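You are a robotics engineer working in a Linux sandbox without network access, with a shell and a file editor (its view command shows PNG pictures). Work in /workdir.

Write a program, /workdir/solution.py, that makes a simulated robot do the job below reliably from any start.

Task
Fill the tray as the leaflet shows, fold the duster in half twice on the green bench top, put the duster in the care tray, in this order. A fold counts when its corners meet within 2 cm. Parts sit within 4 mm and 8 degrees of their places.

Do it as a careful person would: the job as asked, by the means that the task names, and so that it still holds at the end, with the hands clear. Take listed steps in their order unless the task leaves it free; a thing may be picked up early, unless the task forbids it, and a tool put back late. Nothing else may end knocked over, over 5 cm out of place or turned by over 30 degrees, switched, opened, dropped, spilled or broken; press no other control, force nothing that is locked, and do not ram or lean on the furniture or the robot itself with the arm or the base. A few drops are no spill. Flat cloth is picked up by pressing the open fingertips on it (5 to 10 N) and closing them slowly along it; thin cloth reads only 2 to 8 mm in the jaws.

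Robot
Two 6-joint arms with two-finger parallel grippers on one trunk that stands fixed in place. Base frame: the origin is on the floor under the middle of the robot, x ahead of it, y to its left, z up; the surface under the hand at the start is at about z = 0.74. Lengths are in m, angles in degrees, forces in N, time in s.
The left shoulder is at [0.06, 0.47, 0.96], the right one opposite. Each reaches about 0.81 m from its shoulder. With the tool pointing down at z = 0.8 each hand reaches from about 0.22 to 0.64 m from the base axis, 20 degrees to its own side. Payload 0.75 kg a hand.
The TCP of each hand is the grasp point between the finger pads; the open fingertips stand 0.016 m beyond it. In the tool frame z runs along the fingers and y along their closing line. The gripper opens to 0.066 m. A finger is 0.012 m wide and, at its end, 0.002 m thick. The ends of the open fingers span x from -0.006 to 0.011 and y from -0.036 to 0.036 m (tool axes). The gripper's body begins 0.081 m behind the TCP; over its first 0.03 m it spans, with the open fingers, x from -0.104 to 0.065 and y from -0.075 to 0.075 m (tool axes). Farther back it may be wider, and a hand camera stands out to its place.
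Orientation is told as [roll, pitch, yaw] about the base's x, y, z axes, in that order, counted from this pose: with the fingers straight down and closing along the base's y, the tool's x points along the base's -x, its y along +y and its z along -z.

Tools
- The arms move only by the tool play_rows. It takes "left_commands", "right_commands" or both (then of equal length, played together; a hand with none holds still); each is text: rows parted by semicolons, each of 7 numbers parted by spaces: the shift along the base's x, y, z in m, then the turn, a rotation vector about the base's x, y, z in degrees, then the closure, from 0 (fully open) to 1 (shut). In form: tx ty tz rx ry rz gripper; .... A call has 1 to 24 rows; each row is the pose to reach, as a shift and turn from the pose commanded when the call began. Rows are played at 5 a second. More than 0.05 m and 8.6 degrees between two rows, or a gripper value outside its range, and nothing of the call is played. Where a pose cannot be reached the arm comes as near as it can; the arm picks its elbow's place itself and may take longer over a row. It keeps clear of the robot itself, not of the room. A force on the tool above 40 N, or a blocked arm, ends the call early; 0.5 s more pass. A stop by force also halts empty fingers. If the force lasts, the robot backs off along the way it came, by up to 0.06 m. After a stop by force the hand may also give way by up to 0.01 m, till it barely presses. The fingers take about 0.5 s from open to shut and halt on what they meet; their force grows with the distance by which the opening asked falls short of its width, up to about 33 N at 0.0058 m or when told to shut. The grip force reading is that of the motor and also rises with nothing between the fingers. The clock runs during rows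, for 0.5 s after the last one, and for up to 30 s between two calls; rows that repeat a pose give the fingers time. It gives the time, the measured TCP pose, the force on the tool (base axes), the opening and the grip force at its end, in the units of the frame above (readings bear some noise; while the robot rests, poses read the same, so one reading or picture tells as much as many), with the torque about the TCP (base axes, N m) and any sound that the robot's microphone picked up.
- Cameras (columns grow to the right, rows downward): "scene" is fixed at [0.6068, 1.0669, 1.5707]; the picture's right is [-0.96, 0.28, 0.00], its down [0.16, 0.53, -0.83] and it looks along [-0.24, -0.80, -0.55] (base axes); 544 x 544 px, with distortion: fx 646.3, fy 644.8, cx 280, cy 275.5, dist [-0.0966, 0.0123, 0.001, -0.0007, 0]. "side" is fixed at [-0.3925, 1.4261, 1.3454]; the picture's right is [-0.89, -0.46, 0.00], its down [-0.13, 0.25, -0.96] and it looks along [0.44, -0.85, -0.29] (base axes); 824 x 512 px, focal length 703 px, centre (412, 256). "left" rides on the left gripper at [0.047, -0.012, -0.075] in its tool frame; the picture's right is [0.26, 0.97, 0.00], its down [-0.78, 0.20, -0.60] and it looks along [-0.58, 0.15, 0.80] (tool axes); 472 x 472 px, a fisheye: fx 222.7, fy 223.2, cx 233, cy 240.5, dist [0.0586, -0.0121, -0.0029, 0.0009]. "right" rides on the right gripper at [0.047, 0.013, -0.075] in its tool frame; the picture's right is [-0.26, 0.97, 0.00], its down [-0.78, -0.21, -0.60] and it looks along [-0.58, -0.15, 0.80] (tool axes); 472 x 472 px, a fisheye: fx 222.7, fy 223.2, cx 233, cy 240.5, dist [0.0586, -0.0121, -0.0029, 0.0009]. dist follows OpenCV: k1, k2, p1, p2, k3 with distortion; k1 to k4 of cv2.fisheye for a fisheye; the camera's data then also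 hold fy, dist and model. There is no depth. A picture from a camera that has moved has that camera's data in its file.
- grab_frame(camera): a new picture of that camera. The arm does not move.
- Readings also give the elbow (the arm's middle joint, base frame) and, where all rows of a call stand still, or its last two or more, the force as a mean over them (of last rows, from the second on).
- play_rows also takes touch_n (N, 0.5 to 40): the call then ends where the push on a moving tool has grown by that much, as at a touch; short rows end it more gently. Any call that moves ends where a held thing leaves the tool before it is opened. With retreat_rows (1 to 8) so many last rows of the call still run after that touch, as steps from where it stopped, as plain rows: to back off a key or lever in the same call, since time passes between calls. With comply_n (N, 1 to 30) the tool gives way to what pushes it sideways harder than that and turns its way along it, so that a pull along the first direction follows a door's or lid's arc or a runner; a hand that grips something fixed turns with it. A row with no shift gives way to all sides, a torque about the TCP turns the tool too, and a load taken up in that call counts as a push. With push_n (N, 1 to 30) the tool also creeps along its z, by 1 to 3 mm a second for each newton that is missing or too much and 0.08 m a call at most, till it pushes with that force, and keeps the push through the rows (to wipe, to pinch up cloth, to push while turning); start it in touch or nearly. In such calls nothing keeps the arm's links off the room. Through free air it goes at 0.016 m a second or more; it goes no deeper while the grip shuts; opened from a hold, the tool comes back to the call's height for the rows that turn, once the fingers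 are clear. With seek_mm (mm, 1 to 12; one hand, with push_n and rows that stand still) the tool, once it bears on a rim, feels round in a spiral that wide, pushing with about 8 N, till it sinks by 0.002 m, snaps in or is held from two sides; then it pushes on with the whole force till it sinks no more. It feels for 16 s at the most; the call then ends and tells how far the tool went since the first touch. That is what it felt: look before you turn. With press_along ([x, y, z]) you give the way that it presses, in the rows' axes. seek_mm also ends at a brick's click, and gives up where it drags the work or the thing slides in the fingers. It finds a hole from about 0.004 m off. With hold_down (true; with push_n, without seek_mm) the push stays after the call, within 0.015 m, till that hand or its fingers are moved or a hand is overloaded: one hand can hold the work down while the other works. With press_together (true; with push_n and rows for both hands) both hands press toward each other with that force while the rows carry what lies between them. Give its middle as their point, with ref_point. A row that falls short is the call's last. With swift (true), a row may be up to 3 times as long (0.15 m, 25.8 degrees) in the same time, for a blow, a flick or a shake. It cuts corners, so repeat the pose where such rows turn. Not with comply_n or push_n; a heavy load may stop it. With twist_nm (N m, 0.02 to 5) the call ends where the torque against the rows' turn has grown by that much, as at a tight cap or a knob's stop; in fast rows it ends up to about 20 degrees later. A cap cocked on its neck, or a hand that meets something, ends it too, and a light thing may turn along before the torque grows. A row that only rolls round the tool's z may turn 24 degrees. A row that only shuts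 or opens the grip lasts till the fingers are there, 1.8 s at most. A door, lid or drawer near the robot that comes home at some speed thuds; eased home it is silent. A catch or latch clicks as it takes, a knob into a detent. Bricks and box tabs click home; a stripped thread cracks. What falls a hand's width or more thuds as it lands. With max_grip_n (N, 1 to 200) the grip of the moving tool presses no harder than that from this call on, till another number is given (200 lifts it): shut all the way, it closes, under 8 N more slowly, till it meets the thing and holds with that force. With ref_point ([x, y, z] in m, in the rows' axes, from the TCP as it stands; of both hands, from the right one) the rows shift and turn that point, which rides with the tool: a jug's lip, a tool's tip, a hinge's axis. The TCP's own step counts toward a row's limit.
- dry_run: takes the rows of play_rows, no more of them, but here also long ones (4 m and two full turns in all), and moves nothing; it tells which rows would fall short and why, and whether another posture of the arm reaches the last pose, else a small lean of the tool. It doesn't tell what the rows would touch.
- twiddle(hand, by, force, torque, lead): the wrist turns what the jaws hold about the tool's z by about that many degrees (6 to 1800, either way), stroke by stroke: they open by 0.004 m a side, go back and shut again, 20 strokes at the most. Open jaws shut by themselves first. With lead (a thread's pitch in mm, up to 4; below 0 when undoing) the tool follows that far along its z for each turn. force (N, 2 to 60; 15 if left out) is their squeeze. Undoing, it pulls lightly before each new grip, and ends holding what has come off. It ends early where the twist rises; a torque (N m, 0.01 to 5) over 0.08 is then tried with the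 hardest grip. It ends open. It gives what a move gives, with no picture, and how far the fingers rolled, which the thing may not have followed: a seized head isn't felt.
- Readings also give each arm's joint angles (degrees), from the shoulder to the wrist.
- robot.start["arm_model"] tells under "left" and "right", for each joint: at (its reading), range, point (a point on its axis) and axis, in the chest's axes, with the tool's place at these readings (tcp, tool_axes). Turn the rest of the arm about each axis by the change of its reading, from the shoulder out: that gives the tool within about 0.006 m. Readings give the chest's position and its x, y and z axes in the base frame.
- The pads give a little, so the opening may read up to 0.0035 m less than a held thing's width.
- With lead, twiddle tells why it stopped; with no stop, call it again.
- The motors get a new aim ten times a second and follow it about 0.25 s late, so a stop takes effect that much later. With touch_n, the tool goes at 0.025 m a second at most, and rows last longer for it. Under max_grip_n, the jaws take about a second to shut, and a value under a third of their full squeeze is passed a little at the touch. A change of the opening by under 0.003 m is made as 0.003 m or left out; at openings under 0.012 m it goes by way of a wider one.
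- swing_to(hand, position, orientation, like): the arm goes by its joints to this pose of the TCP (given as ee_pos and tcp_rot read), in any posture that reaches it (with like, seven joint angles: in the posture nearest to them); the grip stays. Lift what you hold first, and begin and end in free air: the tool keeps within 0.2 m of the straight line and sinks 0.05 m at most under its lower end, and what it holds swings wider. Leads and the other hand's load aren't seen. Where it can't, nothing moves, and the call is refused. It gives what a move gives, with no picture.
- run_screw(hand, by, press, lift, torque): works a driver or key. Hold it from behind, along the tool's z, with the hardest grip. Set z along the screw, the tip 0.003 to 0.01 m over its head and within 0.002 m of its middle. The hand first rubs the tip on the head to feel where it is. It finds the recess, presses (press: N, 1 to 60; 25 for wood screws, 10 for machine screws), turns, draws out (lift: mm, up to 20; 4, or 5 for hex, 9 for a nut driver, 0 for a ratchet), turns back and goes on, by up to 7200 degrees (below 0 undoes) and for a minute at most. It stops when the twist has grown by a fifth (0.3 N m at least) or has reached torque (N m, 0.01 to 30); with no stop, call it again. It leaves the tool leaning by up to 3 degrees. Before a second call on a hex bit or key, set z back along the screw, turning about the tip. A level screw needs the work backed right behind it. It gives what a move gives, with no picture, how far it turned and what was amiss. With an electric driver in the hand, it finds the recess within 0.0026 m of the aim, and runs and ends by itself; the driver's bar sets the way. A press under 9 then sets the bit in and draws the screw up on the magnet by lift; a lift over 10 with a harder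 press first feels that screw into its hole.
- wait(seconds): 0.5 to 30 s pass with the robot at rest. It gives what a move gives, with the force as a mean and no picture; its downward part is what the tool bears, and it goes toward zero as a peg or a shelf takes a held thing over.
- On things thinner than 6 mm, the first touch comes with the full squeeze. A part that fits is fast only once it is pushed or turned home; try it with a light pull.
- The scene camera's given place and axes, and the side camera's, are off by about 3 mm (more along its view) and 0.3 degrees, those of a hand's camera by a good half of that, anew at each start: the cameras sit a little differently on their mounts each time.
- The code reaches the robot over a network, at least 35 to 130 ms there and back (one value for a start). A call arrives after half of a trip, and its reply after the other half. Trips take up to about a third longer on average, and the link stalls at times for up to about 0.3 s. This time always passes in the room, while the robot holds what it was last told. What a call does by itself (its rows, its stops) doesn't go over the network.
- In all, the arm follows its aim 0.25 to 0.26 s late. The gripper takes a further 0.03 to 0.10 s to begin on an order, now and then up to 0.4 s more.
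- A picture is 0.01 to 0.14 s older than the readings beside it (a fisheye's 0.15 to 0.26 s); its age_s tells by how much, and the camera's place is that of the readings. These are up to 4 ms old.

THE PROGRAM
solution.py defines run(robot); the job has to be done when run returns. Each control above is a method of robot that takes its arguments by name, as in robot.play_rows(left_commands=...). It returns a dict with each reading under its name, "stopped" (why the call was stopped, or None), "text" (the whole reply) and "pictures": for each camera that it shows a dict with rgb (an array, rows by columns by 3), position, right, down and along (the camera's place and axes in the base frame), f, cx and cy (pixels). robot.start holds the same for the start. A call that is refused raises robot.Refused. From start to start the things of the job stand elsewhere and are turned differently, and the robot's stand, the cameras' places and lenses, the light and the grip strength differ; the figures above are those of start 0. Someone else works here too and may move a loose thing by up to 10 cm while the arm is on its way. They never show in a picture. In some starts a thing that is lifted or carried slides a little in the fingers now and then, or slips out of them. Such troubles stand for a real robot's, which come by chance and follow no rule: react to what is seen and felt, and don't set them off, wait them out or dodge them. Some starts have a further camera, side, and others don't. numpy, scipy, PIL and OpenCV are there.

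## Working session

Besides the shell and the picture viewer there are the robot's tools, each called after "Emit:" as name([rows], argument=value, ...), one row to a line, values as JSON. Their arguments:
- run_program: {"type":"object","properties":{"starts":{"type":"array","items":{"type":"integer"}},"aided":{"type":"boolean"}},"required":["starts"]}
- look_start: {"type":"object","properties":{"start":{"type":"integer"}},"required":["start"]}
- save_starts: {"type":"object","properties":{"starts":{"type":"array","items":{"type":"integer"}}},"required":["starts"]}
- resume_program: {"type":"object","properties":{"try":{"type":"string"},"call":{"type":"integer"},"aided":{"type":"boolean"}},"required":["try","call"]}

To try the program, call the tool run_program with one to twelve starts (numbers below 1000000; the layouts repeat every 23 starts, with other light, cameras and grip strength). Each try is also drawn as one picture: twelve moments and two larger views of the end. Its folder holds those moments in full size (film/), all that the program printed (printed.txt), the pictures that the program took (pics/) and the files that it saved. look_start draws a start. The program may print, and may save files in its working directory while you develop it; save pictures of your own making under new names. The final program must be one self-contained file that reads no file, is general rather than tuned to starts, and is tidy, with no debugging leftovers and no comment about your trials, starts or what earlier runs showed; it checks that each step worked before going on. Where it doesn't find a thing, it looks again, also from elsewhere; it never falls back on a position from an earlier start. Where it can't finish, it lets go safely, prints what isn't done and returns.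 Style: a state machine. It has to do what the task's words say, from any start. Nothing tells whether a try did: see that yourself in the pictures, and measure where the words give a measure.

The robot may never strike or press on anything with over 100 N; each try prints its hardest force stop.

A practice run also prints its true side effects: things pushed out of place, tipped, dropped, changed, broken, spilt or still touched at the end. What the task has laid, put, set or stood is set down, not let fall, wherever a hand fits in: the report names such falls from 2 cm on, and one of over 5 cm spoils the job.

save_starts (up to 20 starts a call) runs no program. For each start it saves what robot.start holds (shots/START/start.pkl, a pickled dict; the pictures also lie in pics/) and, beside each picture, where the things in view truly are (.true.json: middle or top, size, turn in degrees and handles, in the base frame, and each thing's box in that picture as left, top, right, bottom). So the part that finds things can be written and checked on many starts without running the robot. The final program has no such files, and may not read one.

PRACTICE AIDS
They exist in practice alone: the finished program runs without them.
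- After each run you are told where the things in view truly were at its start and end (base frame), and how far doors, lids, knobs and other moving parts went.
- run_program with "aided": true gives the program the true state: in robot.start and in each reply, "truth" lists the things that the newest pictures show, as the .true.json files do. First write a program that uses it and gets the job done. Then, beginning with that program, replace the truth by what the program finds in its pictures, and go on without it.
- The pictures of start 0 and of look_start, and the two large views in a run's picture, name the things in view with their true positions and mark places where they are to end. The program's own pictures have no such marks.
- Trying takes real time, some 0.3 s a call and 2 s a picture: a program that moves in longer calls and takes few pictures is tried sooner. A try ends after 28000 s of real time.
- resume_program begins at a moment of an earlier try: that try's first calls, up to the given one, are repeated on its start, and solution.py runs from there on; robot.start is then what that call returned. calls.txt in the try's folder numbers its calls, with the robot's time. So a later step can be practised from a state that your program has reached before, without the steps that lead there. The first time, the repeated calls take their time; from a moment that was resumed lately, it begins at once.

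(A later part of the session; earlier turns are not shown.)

```bash
cd /workdir; ls; cat src/s5_cloth.py
```

```text
dev
pics
runs
shots
solution.py
src
start0


class Folding:
    """Spreads the duster, folds it and puts it into the tray.

    Limp cloth is laid flat by drawing it up over the bench's front edge; spreading and both folds make use of that."""

    # The fingertips' ways for laying the hanging duster down: x from the front edge, and height.
    # They differ by whether it was nearly flat, and by whether it is to lie beyond the hands.
    LAYS = {(False, False): [(-0.03, 0.33), (-0.03, 0.215), (0.08, 0.195), (0.2, 0.09), (0.27, 0.03), (0.305, 0.008)],
            (False, True): [(0.34, 0.32), (0.345, 0.29), (0.29, 0.25), (0.2, 0.175), (0.11, 0.085), (0.055, 0.03), (0.028, 0.008)],
            (True, False): [(-0.03, 0.33), (-0.03, 0.17), (0.07, 0.16), (0.18, 0.08), (0.245, 0.025), (0.275, 0.008)],
            (True, True): [(0.34, 0.32), (0.345, 0.265), (0.24, 0.195), (0.16, 0.12), (0.09, 0.04), (0.06, 0.008)]}
    FOLDS = [((0.014, 0.014), (15, 15), 0.008), ((0.022, 0.016), (24, 37), 0.003)]   # each hand's inset and lean; the fingers' pace
    GAPE = 0.019                  # the most by which the corners may seem to be apart

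    def __init__(self, body, site):
        self.body, self.site, self.hands = body, site, Handling(body)
        self.left, self.right = body.arms
        self.outline = self.spot = None
        self.edges = []           # sightings of the bench's front edge
        self.plan = None          # what the next state is to work on
        self.held = []            # where the hands let go of the duster after the last hang
        self.smoothed = self.hangs = self.reviews = 0
        self.flats = 0            # how often it has lain nearly square since the last fold; small flaws then pass
        self.folds = 0
        self.facing = 0.0         # the heading of the last crease's side
        self.random = np.random.default_rng(0)

    @property
    def front(self):
        """The x of the bench's front edge."""
        return float(np.median(self.edges))

    @property
    def place(self):
        """The middle of the spot where the duster is spread."""
        tray = apply(self.site.tray.frame, np.array([[1, 1, 0], [-1, 1, 0]]) * np.r_[TRAY.HALF, 0])
        return at((self.front + 0.03 + SIDE / 2, max(0.0, tray[:, 1].max() + SIDE / 2 + 0.05)))

    @property
    def nearly_flat(self):
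        return self.outline.area > 0.6 * SIDE ** 2

    def both(self):
        return zip(self.body.arms, (1, -1))

    @staticmethod
    def leaning(arm, pos, yaw, least=0):
        """The fingertips at pos, leaning away from the shoulder as far as the reach asks."""
        poses = [over(pos, yaw, lean, arm.azimuth(pos)) for lean in range(least, 81, 2)]
        return next((hand for hand in poses if arm.stretch(hand) < arm.LONGEST - 0.005), poses[-1])

    @staticmethod
    def level(arm, pos, closing, least=0):
        """A pose with both fingertips on the bench at pos and the closing line near a heading; None if out of reach."""
        azimuth = arm.azimuth(pos)
        side = wrap(closing - 90 - azimuth, 180)
        for share in (1, 0.8, 0.6, 0.4, 0.2, 0):
            for lean in range(least, int(25 + 20 * (1 - share * abs(side) / 90)), 2):
                hand = over(pos, azimuth + share * side, lean)
                x, y, _ = apply(hand, [0, 0, -0.2])
                if arm.reaches(hand) and arm.reaches(shifted(hand, UP * 0.06)) and (x > 0.19 or abs(y) > 0.3):
                    return hand
        return None

    def find_front(self):
        """Has both hands look down on the bench's front edge."""
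        for x, yaw in ((0.3, 10), (0.35, 40), (0.27, -20), (0.4, 0)):
            self.body.go({arm: [raised(arm.pose, 0.15), (tool(at((x, 0.17 * side), 0.2), -yaw * side), FULL_OPEN)] for arm, side in self.both()}, rest=2)
            self.edges += [x for arm in self.body.arms for x in [self.body.picture(arm).find_bench_edge()] if x is not None]
            if len(self.edges) > 1:
                return
        raise Setback("the bench's edge was not found")

    def look(self):
        """Looks the duster over from above with both hands, till its whole outline is known."""
        body, pictures, spot = self.body, [], self.spot
        if spot is None:
            seen = self.site.CELLS[self.site.yellow]
            spot = np.median(seen, axis=0) if len(seen) else (0.45, 0.1)
        for attempt, yaw in enumerate((80, 50, 85, 20, 80)):
            middle = at((np.clip(spot[0], 0.32, 0.52), np.clip(spot[1], -0.3, 0.3)), 0.26)
            body.go({arm: [raised(arm.pose, 0.12), (self.leaning(arm, middle + [0, 0.12 * side, 0], -yaw * side, 16), FULL_OPEN)]
                     for arm, side in self.both()}, rest=2)
            pictures += [body.picture(arm) for arm in body.arms]
            self.outline = outline = Outline(pictures)
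            if not outline.found:
                spot = (0.42, 0.25 * (-1) ** attempt)
            elif len(outline.unseen):
                spot = (outline.middle + outline.unseen.mean(axis=0)) / 2
            else:
                break
        if not outline.found:
            raise Setback("the duster was not found on the bench")
        self.spot = outline.middle
        return outline

    def spread(self):
        """Looks how the duster lies and chooses the next step to get it flat."""
        if not self.edges:
            self.find_front()
        self.folds = 0
        outline = self.look()
        askew = wrap(heading(outline.corners[1] - outline.corners[0]), 90)
        if outline.area > 0.9 * SIDE ** 2 and outline.stray < 0.02 and abs(askew) < 25 and dist(outline.middle, self.place) < 0.07:
            flaws = [0.281 - outline.sides.min(), outline.stray - 0.012, np.ptp(outline.diagonals) - 0.006, 0.402 - outline.diagonals.min()]
            self.flats += 1
            if max(flaws) < min(self.flats - 1, 7) * 0.001:
                return State.FOLD
            if outline.sides.min() > (0.255, 0.274, 0.278, 1)[self.smoothed]:
                return State.SMOOTH
        self.smoothed, self.hangs = 0, self.hangs + 1
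        tips = [tip for tip in outline.tips() if tip.pos[0] > self.front - 0.005]
        return (self.hangs < 7 and self.choose_pair(tips)) or self.choose_tip(tips)

    def choose_pair(self, tips):
        """Plans to hang the duster by the two tips that are most likely neighbouring corners, and not by the same two again."""
        chance = {tip: (tip.odds + 0.08) * self.random.uniform(0.7, 1) for tip in tips}
        again = {tip: any(dist(tip.pos, spot) < 0.08 for spot in self.held) for tip in tips}
        flat, across = self.nearly_flat, 0.5 if self.outline.area < 0.4 * SIDE ** 2 else 0
        pairs = [(chance[a] * chance[b] * np.interp(dist(a.pos, b.pos) / SIDE, [0.45, 0.85, 1.05, 1.15], [0, 1, 1, across])
                  * (0.03 if again[a] and again[b] else 1), a, b) for a in tips for b in tips if 20 < heading(a.pos - b.pos) < 160]
        for worth, a, b in sorted(pairs, key=lambda pair: -pair[0]):
            for lean in (0, 12, 24) if worth > (0.002 if flat else 0.015) else ():
                pinches = {self.left: self.corner_pinch(self.left, a, b, lean), self.right: self.corner_pinch(self.right, b, a, lean)}
                if all(pinches.values()) and not clash(*(hand for hand, _ in pinches.values())):
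                    whole = self.outline.bow(a, b) < 0.015 and 0.9 < dist(a.pos, b.pos) / SIDE < 1.05
                    beyond = np.cross(self.outline.middle - b.pos, unit(a.pos - b.pos))[2] > 0.04
                    self.plan = pinches, SIDE - 0.02 if flat else SIDE - 0.075 if whole else 0.32, beyond
                    return State.HANG
        return None

    def corner_pinch(self, arm, tip, other, lean):
        """The pose for a pinch at a tip, and the turn that leaves it untwisted on the way to the other; None if out of reach.

        A crumpled duster opens best if held right at its edge. On a nearly flat one the ridge is to run toward
        the other hand: it then hangs without a hem, and flaps fall open."""
        half = np.sign(wrap(tip.inward - heading(other.pos - tip.pos))) * min(tip.angles[1] / 2, 45)
        edge, flank = tip.inward - half, tip.inward + half
        closing, across = (flank, edge) if self.nearly_flat else (edge, flank)
        spot = tip.pos + (0.029 * along(closing) + 0.0115 * along(across) if abs(half) > 32 else 0.028 * along(tip.inward))
        hand = self.level(arm, spot, closing if abs(half) > 32 else tip.inward, lean)
        return None if hand is None or spot[0] < self.front + 0.012 else (hand, wrap(-90 * np.sign(arm.shoulder[1]) - edge))

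    def choose_tip(self, tips):
        """Plans to drag the duster by one tip."""
        singles = [((tip.odds + 0.05) * self.random.uniform(0.6, 1) * (tilt(hand) - 80), arm, hand) for arm in self.body.arms for tip in tips
                   for hand in [self.level(arm, tip.pos + 0.026 * along(tip.inward), tip.inward)] if hand is not None]
        if not singles:
            raise Setback("the duster is out of reach")
        self.plan = max(singles, key=lambda single: single[0])[1:]
        return State.DRAG

    def take(self, hands, opening, push=Handling.PUSH):
        for arm in self.body.arms:
            if arm not in hands:
                self.body.park(arm)
        self.body.go({arm: [raised(arm.pose, 0.12), (shifted(hand, UP * 0.09), opening)] for arm, hand in hands.items()})
        self.hands.pinch(hands, opening, push)

    def draw_out(self, arm):
        """Lets the duster hang from one hand and lays it along the bench."""
        self.spot, self.held, self.hangs, side = self.place, [], 0, np.sign(arm.shoulder[1])
        course = [(-0.13, 0.42), (-0.13, 0.42), (-0.13, 0.38), (-0.06, 0.23), (0.05, 0.09), (0.16 + 0.04 * side, 0.02)]
        spots = [at(self.spot + [-0.03, side * y, 0], height) for y, height in course]
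        first = fingertips(arm) + UP * np.clip(BENCH_Z + 0.3 - arm.pos[2], 0, 0.2)
        self.body.move({arm: [self.leaning(arm, first, heading(arm.pose[:3, 1]) - 90)]
                        + [self.leaning(arm, spot, arm.azimuth(spot)) for spot in spots]}, step=0.03, rest=1)
        self.hands.release([arm])

    def drag(self):
        arm, hand = self.plan
        self.take({arm: hand}, 0.04, 9)
        self.draw_out(arm)
        return State.SPREAD

    def hang(self):
        """Lets the duster hang from both hands, stretches it, and lays it down on the side of the hands where it lay."""
        (pinches, most, beyond), arms = self.plan, self.body.arms
        self.held = [pinches[arm][0][:3, 3] for arm in arms]
        self.take({arm: pinches[arm][0] for arm in arms}, 0.042, 10 if self.nearly_flat else 8)
        self.spot = self.place
        across = fingertips(self.left) - fingertips(self.right)
        start, span, turned = fingertips(self.right) + across / 2, dist(across[:2], 0), wrap(90 - heading(across))
        first = {arm: arm.azimuth(arm.pos) + wrap(heading(arm.pose[:3, 1]) - 90 - arm.azimuth(arm.pos)) for arm in arms}
        last = {arm: side * np.clip(side * (first[arm] + pinches[arm][1]), -92, 15) for arm, side in self.both()}

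        def paths(course):
            for lean in (0, 12, 24, 36):
                ways = {arm: [self.leaning(arm, middle + side * span / 2 * along(90 - turned * (1 - share)), first[arm] + share * (last[arm] - first[arm]), lean)
                              for middle, share in course] for arm, side in self.both()}
                if not any(map(clash, *ways.values())):
                    break
            return ways

        span = min(span, most)
        top = at((self.front + (0.2 if beyond else 0.08), self.spot[1]), 0.33)
        self.hands.carry(paths([(start + UP * 0.12, 0)] + [(at(start, 0.26) * (1 - s) + top * s, s) for s in (0.25, 0.5, 0.75, 1)]), step=0.03)
        span = self.hands.stretch(most, 15 if self.nearly_flat and self.hangs > 4 else 7)
        self.spot = self.spot + [0, max(0, span - 0.26) / 2, 0]
        lay = paths([(at((self.front + x, self.spot[1]), height), 1) for x, height in self.LAYS[self.nearly_flat, beyond]])
        flat = {arm: self.level(arm, apply(lay[arm][-1], FINGERTIPS[:3, 3]), last[arm] + 90) for arm in arms}
        flat = {arm: lay[arm][-1] if hand is None or dist(offset(hand, lay[arm][-1])[3:], 0) > 45 else hand for arm, hand in flat.items()}
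        self.hands.carry(lay if clash(*flat.values()) else {arm: lay[arm][:-1] + [flat[arm]] for arm in arms}, step=0.025)
        self.held = [fingertips(arm) for arm in arms]
        self.hands.level(arms, 6)
        outward = {arm: np.array([-1 if beyond else 1, side, 0]) for arm, side in self.both()}
        closing = {arm: unit(arm.pose[:3, 1] * [1, 1, 0]) for arm in arms}
        self.hands.stroke(arms, 0.05, 6, {arm: 0.022 * closing[arm] * np.sign(closing[arm] @ outward[arm]) for arm in arms})
        self.hands.lift(arms, 0.06)
        return State.SPREAD

    def smooth(self):
        """Draws out a short side or the shorter diagonal, since only a true square folds with its corners together."""
        outline, self.smoothed = self.outline, self.smoothed + 1
        ends = outline.points[outline.diagonals.argmin()::2]
        lack = min(max(0.413, outline.diagonals.mean() + 0.002), outline.diagonals.max() + 0.004 * (np.ptp(outline.diagonals) < 0.006)) - outline.diagonals.min()
        if 0.29 - outline.sides.min() > max(lack, 0.008):
            ends, lack = np.roll(outline.points, -outline.sides.argmin(), axis=0)[:2], 0.29 - outline.sides.min()
        spots = [end + 0.03 * unit(outline.middle - end) for end in ends]
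        spots = min(spots, spots[::-1], key=lambda pair: max(dist(arm.shoulder, spot) for arm, spot in zip(self.body.arms, pair)))
        options = [{arm: self.leaning(arm, spot, arm.azimuth(spot), lean) for arm, spot in zip(self.body.arms, spots)} for lean in (10, 25, 40)]
        self.hands.draw_apart(next((hands for hands in options if not clash(*hands.values())), options[-1]), min(lack, 0.03))
        return State.SPREAD

    def slide(self):
        """Turns the folded duster and takes it to its place."""
        middle = self.outline.middle
        arm = self.left if middle[1] > -0.03 else self.right
        self.body.park(self.body.other(arm))
        self.spot, self.facing = self.place + [0.01, 0, 0], self.facing + self.plan
        self.hands.slide(arm, middle, self.spot, self.plan)
        return State.REVIEW

    def abreast(self, span, leans, course):
        """Paths for the hands side by side, facing each other. The course gives x from the front edge, height and most pitch."""
        def hand(arm, side, lean, x, height, most):
            spot = at((self.front + x, self.place[1] + side * span / 2), height)
            poses = [pose(spot, turn([0, pitch, 0])) @ over(np.zeros(3), -90 * side, lean) for pitch in range(most, -1, -5)]
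            return next((frame for frame in poses if arm.bends_to(frame)), poses[-1])

        return {arm: [hand(arm, side, lean, *point) for point in course] for (arm, side), lean in zip(self.both(), leans)}

    def fold(self):
        """Lifts the duster by its middle line, so that the halves hang together, and lays both the same way."""
        body, hands, arms = self.body, self.hands, self.body.arms
        insets, leans, pace = self.FOLDS[self.folds]
        sides = {arm: self.outline.side(90 * side) for arm, side in self.both()}
        body.go({arm: [over((a + b) / 2 + UP * 0.13, heading(b - a) + 90, lean - 5)] for (arm, (a, b)), lean in zip(sides.items(), leans)}, rest=2)
        close = {arm: Outline([body.picture(arm)]) for arm in arms}
        frames = [close[arm].measure(*sides[arm]) if close[arm].found else None for arm in arms]
        if any(frame is None for frame in frames):
            raise Setback("the duster no longer lies as it did")
        if self.folds:
            frames[1] = frames[0] @ pose([0, apply(inverse(frames[0]), frames[1][:3, 3])[1], 0], turn(UP * 180))
        hands.pinch({arm: over(apply(frame, [0, inset, 0]), heading(frame[:3, 1]), lean)
                     for arm, frame, inset, lean in zip(arms, frames, insets, leans)}, FULL_OPEN, pace=pace, neat=True)
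        span = dist(fingertips(self.left), fingertips(self.right))
        hands.carry({arm: [shifted(arm.pose, UP * 0.12)] for arm in arms})
        hands.carry(self.abreast(span, leans, [(0.08, 0.16, 0)]), step=0.025)
        span = hands.stretch(span if self.folds else SIDE - sum(insets) + 0.004)
        course = [(-0.03, 0.16, 10), (-0.03, 0.075, 15), (0.03, 0.07, 25), (0.09, 0.05, 35), (0.145, 0.02, 35), (0.17, 0.008, 35), (0.18, 0.003, 35)]
        hands.carry(self.abreast(span, leans, course), step=0.018)
        hands.release(arms, 0.022, np.array([1.3, 0, 0]))
        self.folds, self.facing, self.spot = self.folds + 1, 0.0, at((self.front + 0.13, self.place[1]))
        self.held = []
        self.smoothed = self.hangs = self.reviews = self.flats = 0
        return State.REVIEW

    def peel(self):
        """Takes the top layer of a badly folded duster by its open corner and shakes the folds out."""
        start, end = self.outline.side(self.facing + 180)
        corner = start if self.folds == 2 else max(start, end, key=lambda point: point[1])
        inward = heading(self.outline.middle - corner)
        self.folds, hand = 0, self.level(self.left, corner + 0.03 * along(inward), inward)
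        if hand is not None:
            self.take({self.left: hand}, 0.036, 9)
            self.draw_out(self.left)
        return State.SPREAD

    def review(self):
        """Looks whether the last fold is good, and what comes next."""
        outline, self.reviews = self.look(), self.reviews + 1
        misfit = outline.misfit(SIDE / self.folds, SIDE / 2)
        if misfit > 0.06:
            return State.SPREAD
        if self.reviews > 5 or (self.folds == 1 and misfit > (0.0145 if self.reviews == 1 else 0.022)):
            return State.PEEL
        start, end = outline.side(self.facing)
        self.facing = heading(end - start) - 90
        if self.folds == 2 and outline.gape(self.facing) > self.GAPE:
            return State.PEEL
        self.plan = np.clip(wrap((-90 if self.folds == 1 else 0) - self.facing), -105, 105)
        if abs(self.plan) > 18 or dist(outline.middle, self.place) > 0.07:
            return State.SLIDE
        return State.FOLD if self.folds == 1 else State.STOW

    def stow(self):
        """Takes the folded duster by its closed corner, which ties all layers, and draws it into the tray."""
        body, site, arm = self.body, self.site, self.right
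        body.park(self.left)
        site.view_tray()
        corner = self.outline.side(self.facing)[0]
        inward = unit(self.outline.middle - corner)
        yaw = heading(inward) - 90
        body.travel(arm, over(corner + 0.028 * inward + UP * 0.14, yaw, 10))
        close = Outline([body.picture(arm)])
        if not close.found or np.linalg.norm(close.ring - corner[:2], axis=1).min() > 0.02 or dist(close.middle, self.outline.middle) > 0.03:
            raise Setback("the duster no longer lies as it did")
        self.take({arm: over(corner + 0.028 * inward, yaw, 15)}, 0.05)
        course = [(-0.088, 0.205, 0.075), (-0.088, 0.145, 0.075), (-0.058, 0.075, 0.06), (-0.026, 0.002, 0.04), (-0.003, -0.048, 0.02), (0.007, -0.063, 0.008)]
        site.stowed = True
        self.hands.carry({arm: [over(fingertips(arm) + UP * 0.035, yaw, 15)] + [site.tray.frame @ over(spot, 35, 15) for spot in course]}, step=0.018)
        self.hands.release([arm], 0.03)
        return State.CONFIRM

    def confirm(self):
        """Looks whether the duster lies in the tray, still folded."""
        site = self.site
        self.body.park(self.left)
        self.outline = outline = Outline([site.view_tray(-0.06, yaw) for yaw in (20, -15)], TRAY.FLOOR)
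        if not outline.found or site.from_tray(outline.ring).min() > 0:
            site.stowed = False
            return State.REVIEW if self.folds else State.SPREAD
        x, y = ((outline.ring - site.tray.pos[:2]) @ site.tray.frame[:2, :2]).T
        inside = x.max() < TRAY.INSERT_FROM + 0.005 and x.min() > -TRAY.HALF[0] and np.abs(y).max() < TRAY.HALF[1]
        folded = self.folds == 2 and outline.misfit(SIDE / 2, SIDE / 2) < 0.035 and outline.gape(heading(site.tray.frame[:3, 0])) < self.GAPE + 0.006
        return State.INSPECT if inside and folded else State.UNPACK

    def unpack(self):
        """Takes a duster that came to lie badly out of the tray again."""
        arm, site, cells = self.right, self.site, self.outline.GRID[self.outline.mask > 0]
        wanted = apply(site.tray.frame, [-0.06, 0.02, 0])
        spot = cells[np.linalg.norm(cells - wanted, axis=1).argmin()]
        spot = at(spot + 0.02 * unit(self.outline.middle - spot), TRAY.FLOOR)
        self.folds = 0
        self.take({arm: self.leaning(arm, spot, arm.azimuth(spot))}, 0.04)
        self.draw_out(arm)
        site.stowed = False
        return State.SPREAD

    def recover(self):
        """After a setback: lays down what the hands have lifted, clears them, and starts from a new look."""
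        body = self.body
        holding = [arm for arm in body.arms if self.hands.holds(arm) and arm.aim_width == 0]
        if any(fingertips(arm)[2] > BENCH_Z + 0.05 or fingertips(arm)[0] < self.front + 0.02 for arm in holding):
            ahead = max(0.0, self.front + 0.1 - min(fingertips(arm)[0] for arm in body.arms))
            body.move({arm: [raised(arm.pose, 0.16), shifted(raised(arm.pose, 0.16), [ahead, 0, 0])] for arm in body.arms}, step=0.03)
            body.grip({body.other(holding[0]): FULL_OPEN}, rest=2)
            body.park(body.other(holding[0]))
            self.folds = 0
            self.draw_out(holding[0])
        elif holding:
            body.shift({arm: [UP * (BENCH_Z + 0.012 - fingertips(arm)[2])] * 2 for arm in holding})
        body.grip({arm: FULL_OPEN for arm in body.arms}, rest=2)
        body.move({arm: [raised(arm.pose, 0.15)] for arm in body.arms}, step=0.025)
        for arm in body.arms:
            body.unwind(arm)
        return State.CONFIRM if self.site.stowed else State.REVIEW if self.folds else State.SPREAD
```

```bash
cd /workdir; cat src/s3b_outline.py src/s9_main.py
```

```text
# ---------------------------------------------------------------- the duster as it lies

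SIDE = 0.288                      # the duster's side


class Tip:
    """A point of the outline that may be one of the duster's corners."""

    def __init__(self, ring, index):
        around = np.roll(ring, -index, axis=0)
        self.index, self.pos = index, at(around[0])
        self.angles = [wrap(heading(around[-n] - around[0]) - heading(around[n] - around[0]) - 180) + 180 for n in (6, 12, 25)]
        self.inward = heading(unit(around[15] - around[0]) + unit(around[-15] - around[0]))
        self.bent = sum(from_line(side, side[0], side[-1]).max() for side in (around[3:30], around[-30:-3]))
        near, middle, _ = self.angles
        self.odds = np.exp(-(max(near - 105, 0) / 25) ** 2 - (max(middle - 97, 0) / 20) ** 2) / (1 + (self.bent / 0.012) ** 2)


class Outline:
    """The duster's outline, put together from pictures. Its ring runs anticlockwise."""

    STEP, FIRST = 0.002, np.array([0.14, -0.7])
    GRID = np.stack(np.meshgrid(np.arange(0.14, 0.82, STEP), np.arange(-0.7, 0.66, STEP), [BENCH_Z + 0.002]), axis=-1)[:, :, 0]

    def __init__(self, pictures, floor=0.0):
        sums, weights = np.zeros(self.GRID.shape), np.full(self.GRID.shape[:2], 1e-9)
        for picture in pictures:
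            pixels = picture.pixels(self.GRID + UP * floor)
            weight = sample(picture.open, pixels) * (0.3 / np.linalg.norm(self.GRID - picture.pos, axis=2)) ** 6
            likes = np.dstack([picture.like(COLOUR[name]) for name in ("cloth", "bench", "wood")])
            sums, weights = sums + weight[..., None] * sample(likes, pixels), weights + weight
        cloth, bench, wood = np.moveaxis(sums, 2, 0) / weights
        votes = cloth - np.maximum(np.maximum(bench, wood), 0.25)
        self.known = weights > 0.01
        mask = np.uint8((votes > 0) & self.known)
        contours, _ = cv2.findContours(cv2.morphologyEx(mask, cv2.MORPH_CLOSE, np.ones((3, 3))), cv2.RETR_EXTERNAL, cv2.CHAIN_APPROX_NONE)
        contour = max(contours, key=cv2.contourArea, default=np.zeros((1, 1, 2), np.int32))
        self.area = cv2.contourArea(contour) * self.STEP ** 2
        self.found = self.area > 0.006
        if self.found:
            self.mask = cv2.drawContours(0 * mask, [contour], 0, 1, -1)
            self.middle = at(self.GRID[self.mask > 0].mean(axis=0))
            self.unseen = self.GRID[(cv2.dilate(self.mask, np.ones((5, 5))) > 0) & ~self.known]
            self.ring = self.trace(contour[:, 0] if cv2.contourArea(contour, True) > 0 else contour[::-1, 0], votes)
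            self.corners, self.stray = self.quad()
            self.points = np.array([at(self.ring[(self.ring @ (c - self.middle)[:2]).argmax()]) for c in self.corners])
            self.sides = np.linalg.norm(self.points - np.roll(self.points, -1, axis=0), axis=1)
            self.diagonals = np.linalg.norm(self.points[:2] - self.points[2:], axis=1)

    def trace(self, cells, votes):
        """Evenly spaced points along the line where the votes change sign."""
        votes = cv2.GaussianBlur(votes.astype(np.float32), (0, 0), 0.7)
        field, points = np.dstack([votes, *np.gradient(votes)[::-1]]), cells.astype(float)
        for _ in range(2):
            vote, slope = np.split(sample(field, points), [1], axis=1)
            points -= np.clip(vote * slope / ((slope ** 2).sum(axis=1, keepdims=True) + 0.01), -0.6, 0.6)
        points = sum(np.roll(points, n, axis=0) for n in (-1, 0, 0, 1)) / 4 * self.STEP + self.FIRST
        run = np.cumsum(np.linalg.norm(points - np.roll(points, 1, axis=0), axis=1))
        return np.stack([np.interp(np.arange(0, run[-1], self.STEP), run, c, period=run[-1]) for c in points.T], axis=1)

    def tips(self):
        ahead, behind = (np.roll(self.ring, n, axis=0) - self.ring for n in (-8, 8))
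        sharp = (unit(ahead) * unit(behind)).sum(axis=1) - 2 * (ahead[:, 0] * behind[:, 1] < ahead[:, 1] * behind[:, 0])
        peak = sharp >= np.max([np.roll(sharp, n) for n in range(-10, 11)], axis=0)
        return [Tip(self.ring, i) for i in np.flatnonzero(peak & (sharp > -0.87))]

    def bow(self, one, other):
        """How far the outline strays from a straight line between two tips."""
        ring, steps = np.roll(self.ring, -one.index, axis=0), (other.index - one.index) % len(self.ring)
        return min(from_line(part, ring[0], ring[steps]).max() for part in (ring[:steps + 1], ring[steps:]))

    def quad(self):
        """Four corners that span the outline, anticlockwise, and how far the outline strays from their sides."""
        corners = cv2.boxPoints(cv2.minAreaRect(self.ring.astype(np.float32))).astype(float)
        corners = corners[np.argsort([heading(c - self.middle[:2]) for c in corners])]
        for _ in range(3):
            away = np.array([from_line(self.ring, a, b) for a, b in zip(corners, np.roll(corners, -1, axis=0))])
            lines = []
            for i in range(4):
                own = self.ring[away.argmin(axis=0) == i]
                if len(own) < 10:
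                    return np.array([at(c) for c in corners]), 1.0
                dx, dy, x, y = cv2.fitLine(own.astype(np.float32), cv2.DIST_L1, 0, 1e-4, 1e-3)[:, 0]
                lines.append(np.cross([x, y, 1], [x + dx, y + dy, 1]))
            meets = np.cross(np.roll(lines, 1, axis=0), lines)
            corners = meets[:, :2] / (meets[:, 2:] + 1e-12)
        return np.array([at(c) for c in corners]), float(away.min(axis=0).max())

    def side(self, facing):
        """The ends of the side that faces nearest to a heading."""
        ends = zip(self.corners, np.roll(self.corners, -1, axis=0))
        return min(ends, key=lambda side: abs(wrap(heading(side[1] - side[0]) - 90 - facing)))

    def misfit(self, length, breadth):
        """How far the four sides and the diagonals are from those of a rectangle."""
        sides = np.linalg.norm(self.corners - np.roll(self.corners, 1, axis=0), axis=1)
        skew = abs(dist(*self.corners[::2]) - dist(*self.corners[1::2])) / 2
        return max(skew, min(np.abs(np.roll(sides, n) - [length, breadth] * 2).max() for n in (0, 1)))

    def notches(self):
        """The ends of the stretches where the outline falls back behind its convex hull."""
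        hull = np.sort(cv2.convexHull(self.ring.astype(np.float32), returnPoints=False)[:, 0])
        parts = [np.roll(self.ring, -a, axis=0)[:(b - a) % len(self.ring) + 1] for a, b in zip(hull, np.roll(hull, -1))]
        return [(at(part[0]), at(part[-1])) for part in parts if from_line(part, part[0], part[-1]).max() > 0.0012]

    def gape(self, facing):
        """How far apart the corners of the twice folded duster are, whose last crease faces a heading.

        A corner out of place leaves a notch beside the others, blunts their tip, or makes the stack too long or too broad."""
        start, corner = self.side(facing + 90)
        frame = pose(corner, turn(UP * heading(start - corner)))
        x, y = (local := (self.ring - frame[:2, 3]) @ frame[:2, :2]).T
        near, far = local[(x < 0.05) & (y > -0.06)], x[(x > 0.1) & (np.abs(y + 0.035) < 0.015)]
        if not len(near) or not len(far):
            return np.inf
        inner, outer = (near[(near @ along(way)[:2]).argmax()] for way in (110, 160))
        notches = [dist(a, b) + 0.007 for a, b in self.notches() if max(dist(a, corner), dist(b, corner)) < 0.045]
        return max([1.25 * dist(inner, outer), np.median(far) - outer[0] - SIDE / 2 + 0.003, -y[x < outer[0] + 0.06].min() - SIDE / 2 + 0.003] + notches)

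    def measure(self, start, end):
        """A side that should run from start to end: the frame at its true middle, with x along it and y inward."""
        half, frame = dist(start, end) / 2, pose((start + end) / 2, turn(UP * heading(end - start)))
        x, y = ((self.ring - frame[:2, 3]) @ frame[:2, :2]).T
        ends = [x[(np.abs(x - sign * half) < 0.022) & (np.abs(y - 0.027) < 0.015)] for sign in (-1, 1)]
        flanks = [y[(np.abs(x - place) < 0.018) & (np.abs(y) < 0.022)] for place in (0.028 - half, 0, half - 0.028)]
        if min(map(len, ends + flanks)) < 8:
            return None
        first, middle, last = map(np.median, flanks)
        return frame @ pose([sum(map(np.median, ends)) / 2, middle, 0], turn(UP * heading([2 * half - 0.056, last - first])))


# ---------------------------------------------------------------- the state machine

class Job:
    """Each state is a method of its name that does one step, checks it, and gives the next state."""

    SETBACKS = 12                 # the most that may happen without any headway
    PATIENCE = 3000               # seconds on the robot's clock

    def __init__(self, robot):
        self.body = Body(robot)
        self.site = Site(self.body)
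        self.filling, self.folding = Filling(self.body, self.site), Folding(self.body, self.site)
        self.handlers = {state: getattr(worker, state.name.lower()) for state in State for worker in (self.filling, self.folding)
                         if hasattr(worker, state.name.lower())}

    def run(self):
        state, setbacks = State.SURVEY, 0
        while state is not State.DONE and setbacks < self.SETBACKS and self.body.clock < self.PATIENCE:
            try:
                last, state = state, self.handlers[state]()
                setbacks *= last not in (State.CHECK, State.HANG, State.FOLD)
            except (Setback, ValueError, LookupError, cv2.error) as setback:
                print(f"{state.name.lower()}: {str(setback)[:100]}")
                setbacks += 1
                state = State.REGROUP if hasattr(self.filling, state.name.lower()) else State.RECOVER
        self.finish(state is State.DONE)

    def finish(self, done):
        """Lets go of what is held, takes the hands clear, and tells how far the job got."""
        body, site = self.body, self.site
        steps = [] if done else [self.filling.leave] if site.steps else [self.folding.recover]
        for step in steps + [lambda arm=arm: body.park(arm) for arm in body.arms]:
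            try:
                step()
            except Setback as setback:
                print(f"finish: {str(setback)[:100]}")
        undone = [f"the {TRAY.POCKETS[step][0].name} is not in its pocket" for step in site.steps]
        undone += ["the duster is not folded twice"] * (self.folding.folds < 2) + ["the duster is not in the tray"] * (not site.stowed)
        print("Done." if done else "Not done: " + ("; ".join(undone) or "the last checks did not pass") + ".")


def run(robot):
    Job(robot).run()
```

```bash
cd /workdir; cat src/s4b_handling.py; cat dev/e45.py; cat dev/cy.py
```

```text
# ---------------------------------------------------------------- hands on cloth

FINGERTIPS = pose([0.0035, 0, TIP])   # the point between the fingers' ends, in the tool's frame
DOWN = [0, 0, -1]


def fingertips(arm):
    return (arm.pose @ FINGERTIPS)[:3, 3]


def over(spot, yaw, lean=0.0, toward=None):
    """The TCP pose that has the fingertips at this spot."""
    return tool(spot, yaw, lean, toward) @ inverse(FINGERTIPS)


def clash(one, other):
    """Whether the grippers' bodies would touch in these two poses."""
    low, high = np.array([-0.104, -0.075, -0.14]), np.array([0.065, 0.075, -0.081])
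    box = np.stack(np.meshgrid(*np.linspace(low, high, 6).T), axis=-1).reshape(-1, 3)
    points = apply(inverse(one) @ other, box)
    return bool(((points > low - 0.01) & (points < high + 0.01)).all(axis=1).any())


class Handling:
    """The ways in which the fingers work on cloth that lies on the bench."""

    PUSH = 10
    PACE = 0.008                  # by how much the opening changes from row to row

    def __init__(self, body):
        self.body, self.misses = body, 0

    def press(self, hands, opening, push=PUSH):
        """Sets the fingertips on the cloth, both hands at once so that neither drags it from under the other."""
        body = self.body
        body.go({arm: [raised(arm.pose, 0.08), (shifted(hand, UP * 0.06), opening), shifted(hand, UP * 0.03)]
                 for arm, hand in hands.items()}, rest=1)
        for arm, hand in hands.items():
            body.come_down(arm, shifted(hand, UP * 0.016), within=0.0012, tries=4)
        body.shift({arm: [UP * (hand[2, 3] - arm.pos[2]) * share for share in (0.3, 0.6, 0.8, 1)] for arm, hand in hands.items()})
        self.level(hands, push)

    def level(self, arms, push):
        """Rolls each pressing hand till the torque shows that its two fingers share the load."""
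        def roll(arm):
            return np.degrees(np.arcsin(arm.pose[2, 1]))

        axes = {arm: unit(np.cross(arm.pose[:3, 1], UP)) for arm in arms}
        steps = {arm: np.clip(-roll(arm), -8, 8) for arm in arms}
        for _ in range(8):
            self.body.shift({arm: [np.r_[0, 0, 0, axes[arm] * steps[arm]]] * 3 for arm in arms}, push_n=push, press_along=DOWN)
            pressing = {arm: arm.force[2] > push - 3 for arm in arms}
            for arm in arms:
                uneven = -(arm.torque @ axes[arm]) / (max(arm.force[2], 3) * (arm.width / 2 + 0.003))
                side = np.sign(uneven) * (abs(uneven) > 0.4 and pressing[arm] and arm.width > 0.025)
                steps[arm] = -side * np.clip(side * roll(arm), 0.3, 8)
            if all(pressing.values()) and not any(steps.values()):
                break

    def stroke(self, arms, opening, push, drift=None, pace=PACE):
        """Takes the fingers slowly to an opening while they press; each hand may drift by some step meanwhile."""
        for _ in range(3):
            count = min(22, int(max(abs(opening - arm.width) for arm in arms) / pace) + 1)
            rows = {arm: [(shifted(arm.reading, share * (drift[arm] if drift else 0)), arm.width + share * (opening - arm.width))
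                          for share in np.r_[np.arange(1, count + 1) / count, 1]] for arm in arms}
            if not self.body.play(rows, push_n=push, press_along=DOWN):
                break
            drift = None

    def bear(self, arms, push, rows):
        self.body.shift({arm: [np.zeros(3)] * rows for arm in arms}, push_n=push, press_along=DOWN)

    def pinch(self, hands, opening, push=PUSH, pace=PACE, neat=False):
        """Gathers a ridge of cloth between the fingers and lifts it a little. A neat ridge is a single, thin one.

        The joints' friction can pass for a push, so each miss makes the next pinch firmer."""
        push = min(push + 3 * self.misses, 20)
        self.press(hands, opening, push)
        self.stroke(hands, 0, push, pace=pace)
        for _ in range(3 * neat):
            if all(arm.width < 0.004 for arm in hands):
                break
            self.stroke(hands, opening, push)
            self.stroke(hands, 0, push, pace=0.003)
        self.lift(hands, 0.03)
        self.misses = 0 if all(self.holds(arm) for arm in hands) else self.misses + 1
        if self.misses:
            raise Setback("the fingers missed the duster")

    def lift(self, arms, height):
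        self.body.shift({arm: [UP * h for h in np.linspace(0, height, int(height / 0.02) + 2)[1:]] for arm in arms})

    @staticmethod
    def holds(arm):
        return 0.0005 < arm.width < 0.025

    def carry(self, paths, **options):
        self.body.go(paths, **{"step": 0.02, "rest": 1, **options})
        if not all(self.holds(arm) for arm in paths):
            raise Setback("the duster slipped out of the fingers")

    def stretch(self, most, pull=7):
        """Draws the hands apart till the cloth between them is taut, or to the most it can be; gives the span then."""
        left, right = self.body.arms
        for _ in range(5):
            across = fingertips(left) - fingertips(right)
            slack = most - dist(across, 0)
            if slack < 0.003 or (right.force - left.force) @ unit(across) > 2 * pull + 1:
                break
            steps = np.outer(np.linspace(0, slack / 2 + 0.001, int(slack / 0.016) + 3)[1:], unit(across))
            self.body.shift({left: steps, right: -steps}, touch_n=pull)
        return dist(fingertips(left), fingertips(right))

    def release(self, arms, opening=0.04, away=np.zeros(3)):
        """Opens the fingers and takes them up; on the way they may tip the ridge over that they held."""
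        self.body.grip({arm: opening for arm in arms}, rest=2)
        self.body.shift({arm: [UP * h + away * min(h, 0.03) for h in (0.008, 0.016, 0.028, 0.05, 0.08)] for arm in arms})

    def draw_apart(self, hands, length):
        """Draws the cloth longer between the shut fingertips of both hands."""
        body, (one, other) = self.body, hands
        body.go({arm: [raised(arm.pose, 0.1), (shifted(hand, UP * 0.06), 0.004), shifted(hand, UP * 0.015)] for arm, hand in hands.items()}, rest=1)
        body.shift({arm: [(hand[:3, 3] - arm.pos) * share for share in (0.5, 1)] for arm, hand in hands.items()})
        self.bear(hands, 8, 5)
        across = fingertips(one) - fingertips(other)
        for _ in range(4):
            slack = length + dist(across, 0) - dist(fingertips(one), fingertips(other))
            if slack < 0.002:
                break
            steps = np.outer([0.3, 0.6, 1, 1], unit(across) * slack / 2)
            body.shift({one: steps, other: -steps}, push_n=8, press_along=DOWN)
        self.lift(hands, 0.06)

    def slide(self, arm, middle, target, turned):
        """Shifts and turns lying cloth under the open fingertips."""
        self.press({arm: over(middle, arm.azimuth(middle) - turned / 2, 24)}, FULL_OPEN)
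        goal = nudged(arm.pose, np.r_[(target - fingertips(arm))[:2], 0, 0, 0, turned])
        for _ in range(6):
            miss = offset(arm.pose, goal) * [1, 1, 0, 0, 0, 1]
            if dist(miss[:2], 0) < 0.012 and abs(miss[5]) < 5:
                break
            share = 1 / max(1, abs(miss[5]) / 45, dist(miss[:2], 0) / 0.12)
            self.body.move({arm: [nudged(arm.pose, miss * share * s) for s in (0.33, 0.67, 1)]}, step=0.012, swing=5, push_n=self.PUSH, press_along=DOWN)
            self.level([arm], self.PUSH)
        self.lift([arm], 0.06)
"""the whole job with a log; on even starts the duster is unpacked and done again"""
from cy import *
N=int(os.path.basename(os.getcwd()).split('start')[1])
def run(robot):
    job=prepare(robot); spies(job)
    spy(Site,'find_fallen',lambda s,r,p,part:r is not None and '%s heading %.0f tilt %.0f'%(apply(r,UP*part.height/2)*1e3,heading(r[:3,2]),tilt(r)))
    spy(Filling,'free_spot',lambda s,r:'%s tilt %.0f'%(r[:3,3]*1e3,tilt(r)))
    spy(Folding,'find_front',lambda s,r:save(job))
    Job.PATIENCE=float(open('/workdir/dev/patience').read())
    inspect=job.handlers[State.INSPECT]
    def again():
        state=inspect()
        if state is State.DONE:
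            log('FINISHED',gaps(corners()))
            if N%2==0 and job.body.clock<Job.PATIENCE-600: return State.UNPACK
        return state
    job.handlers[State.INSPECT]=again
    job.run(); log('END',job.site.filled,time.process_time())
"""the real program with a log of the cloth steps"""
from cx import *
import pickle,os
def gaps(c): 
    if c is None: return '-'
    return ' '.join('%d%d:%.0f'%(i,j,dist(c[i],c[j])*1e3) for i in range(4) for j in range(i) if dist(c[i],c[j])<0.1)
def spies(job):
    f=job.folding; L,R=job.body.arms
    def say(s,o,*a):
        dus('look')
        return 'area %.2f stray %.0f fit %.0f sides %s diag %s front %.0f quad %s GAPS %s'%(o.area/SIDE**2,o.stray*1000,1000*o.misfit(SIDE/max(s.folds,1),SIDE/(2 if s.folds else 1)),(o.sides*1e3).round(),(o.diagonals*1e3).round(),s.front*1e3,(o.corners[:,:2]*1000).round().ravel(),gaps(corners()))
    spy(Folding,'look',say)
    def pin(s,r,hands,*a,**k):
        dus('pinched',job,'scene')
        return ' '.join('%s %.1f %s'%(x.side,x.width*1000,(fingertips(x)*1e3).round()) for x in hands)+' GAPS '+gaps(corners())
    spy(Handling,'pinch',pin)
    def st(s,r,most,*a):
        dus('hanging',job,'scene'); return 'span %.0f of %.0f pull %.1f widths %.1f %.1f GAPS %s'%(r*1e3,most*1e3,(R.force-L.force)[1],L.width*1e3,R.width*1e3,gaps(corners()))
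    spy(Handling,'stretch',st)
    spy(Folding,'choose_pair',lambda s,r,t:r and 'most %.0f %s'%(s.plan[1]*1e3,'back' if s.plan[2] else 'forth'))
    spy(Handling,'stroke',lambda s,r,arms,opening,*a,**k:opening==0 and ' '.join('%.1f'%(x.width*1e3) for x in arms))
    spy(Handling,'draw_apart',lambda s,r,h,l:'%.0f'%(l*1e3))
    spy(Outline,'gape',lambda s,r,fa:'%.1f'%(r*1e3))
    def conf(s,r): dus('end',job,'scene'); return '%s GAPS '%r.name+gaps(corners())
    spy(Folding,'confirm',conf)
    p0=Handling.press
    def press(s,hands,*a):
        log('   press',*['%s%.0f/%.0f'%((apply(h,FINGERTIPS[:3,3])[:2]*1e3).round(),heading(h[:3,1])-90,180-tilt(h)) for h in hands.values()]); return p0(s,hands,*a)
    Handling.press=press
    r0=Handling.release
    def release(s,arms,*a):
        if len(arms)==2: dus('placed',job,'scene'); log('   tips',*[(fingertips(x)*1e3).round() for x in arms],'GAPS',gaps(corners()))
        return r0(s,arms,*a)
    Handling.release=release
END=[9999]
def go(job,state,n=40,until=()):
    for _ in range(n):
        try: state=job.handlers[state]()
        except Setback as e: state=State.REGROUP if hasattr(job.filling,state.name.lower()) else State.RECOVER
        if state is State.DONE or state in until or (ev.REC.clock>END[0] and state in(State.SPREAD,State.PEEL)): break
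    log('END',state); return state
def save(job):
    pickle.dump({a.side:(a.errors,a.camera_shift) for a in job.body.arms},open('cal.pkl','wb')); pickle.dump(job.site.tray.frame,open('tray.pkl','wb')); pickle.dump(job.folding.edges,open('edge.pkl','wb'))
def run(robot):
    job=prepare(robot); spies(job); state=go(job,State.SURVEY,50,[State.SPREAD]); save(job); log('FILLED',job.site.filled)
    if state is State.SPREAD:
        state=go(job,state,30,[State.STOW,State.PEEL])
        if state in (State.STOW,State.PEEL): go(job,State.PEEL,30,[State.PEEL])
```

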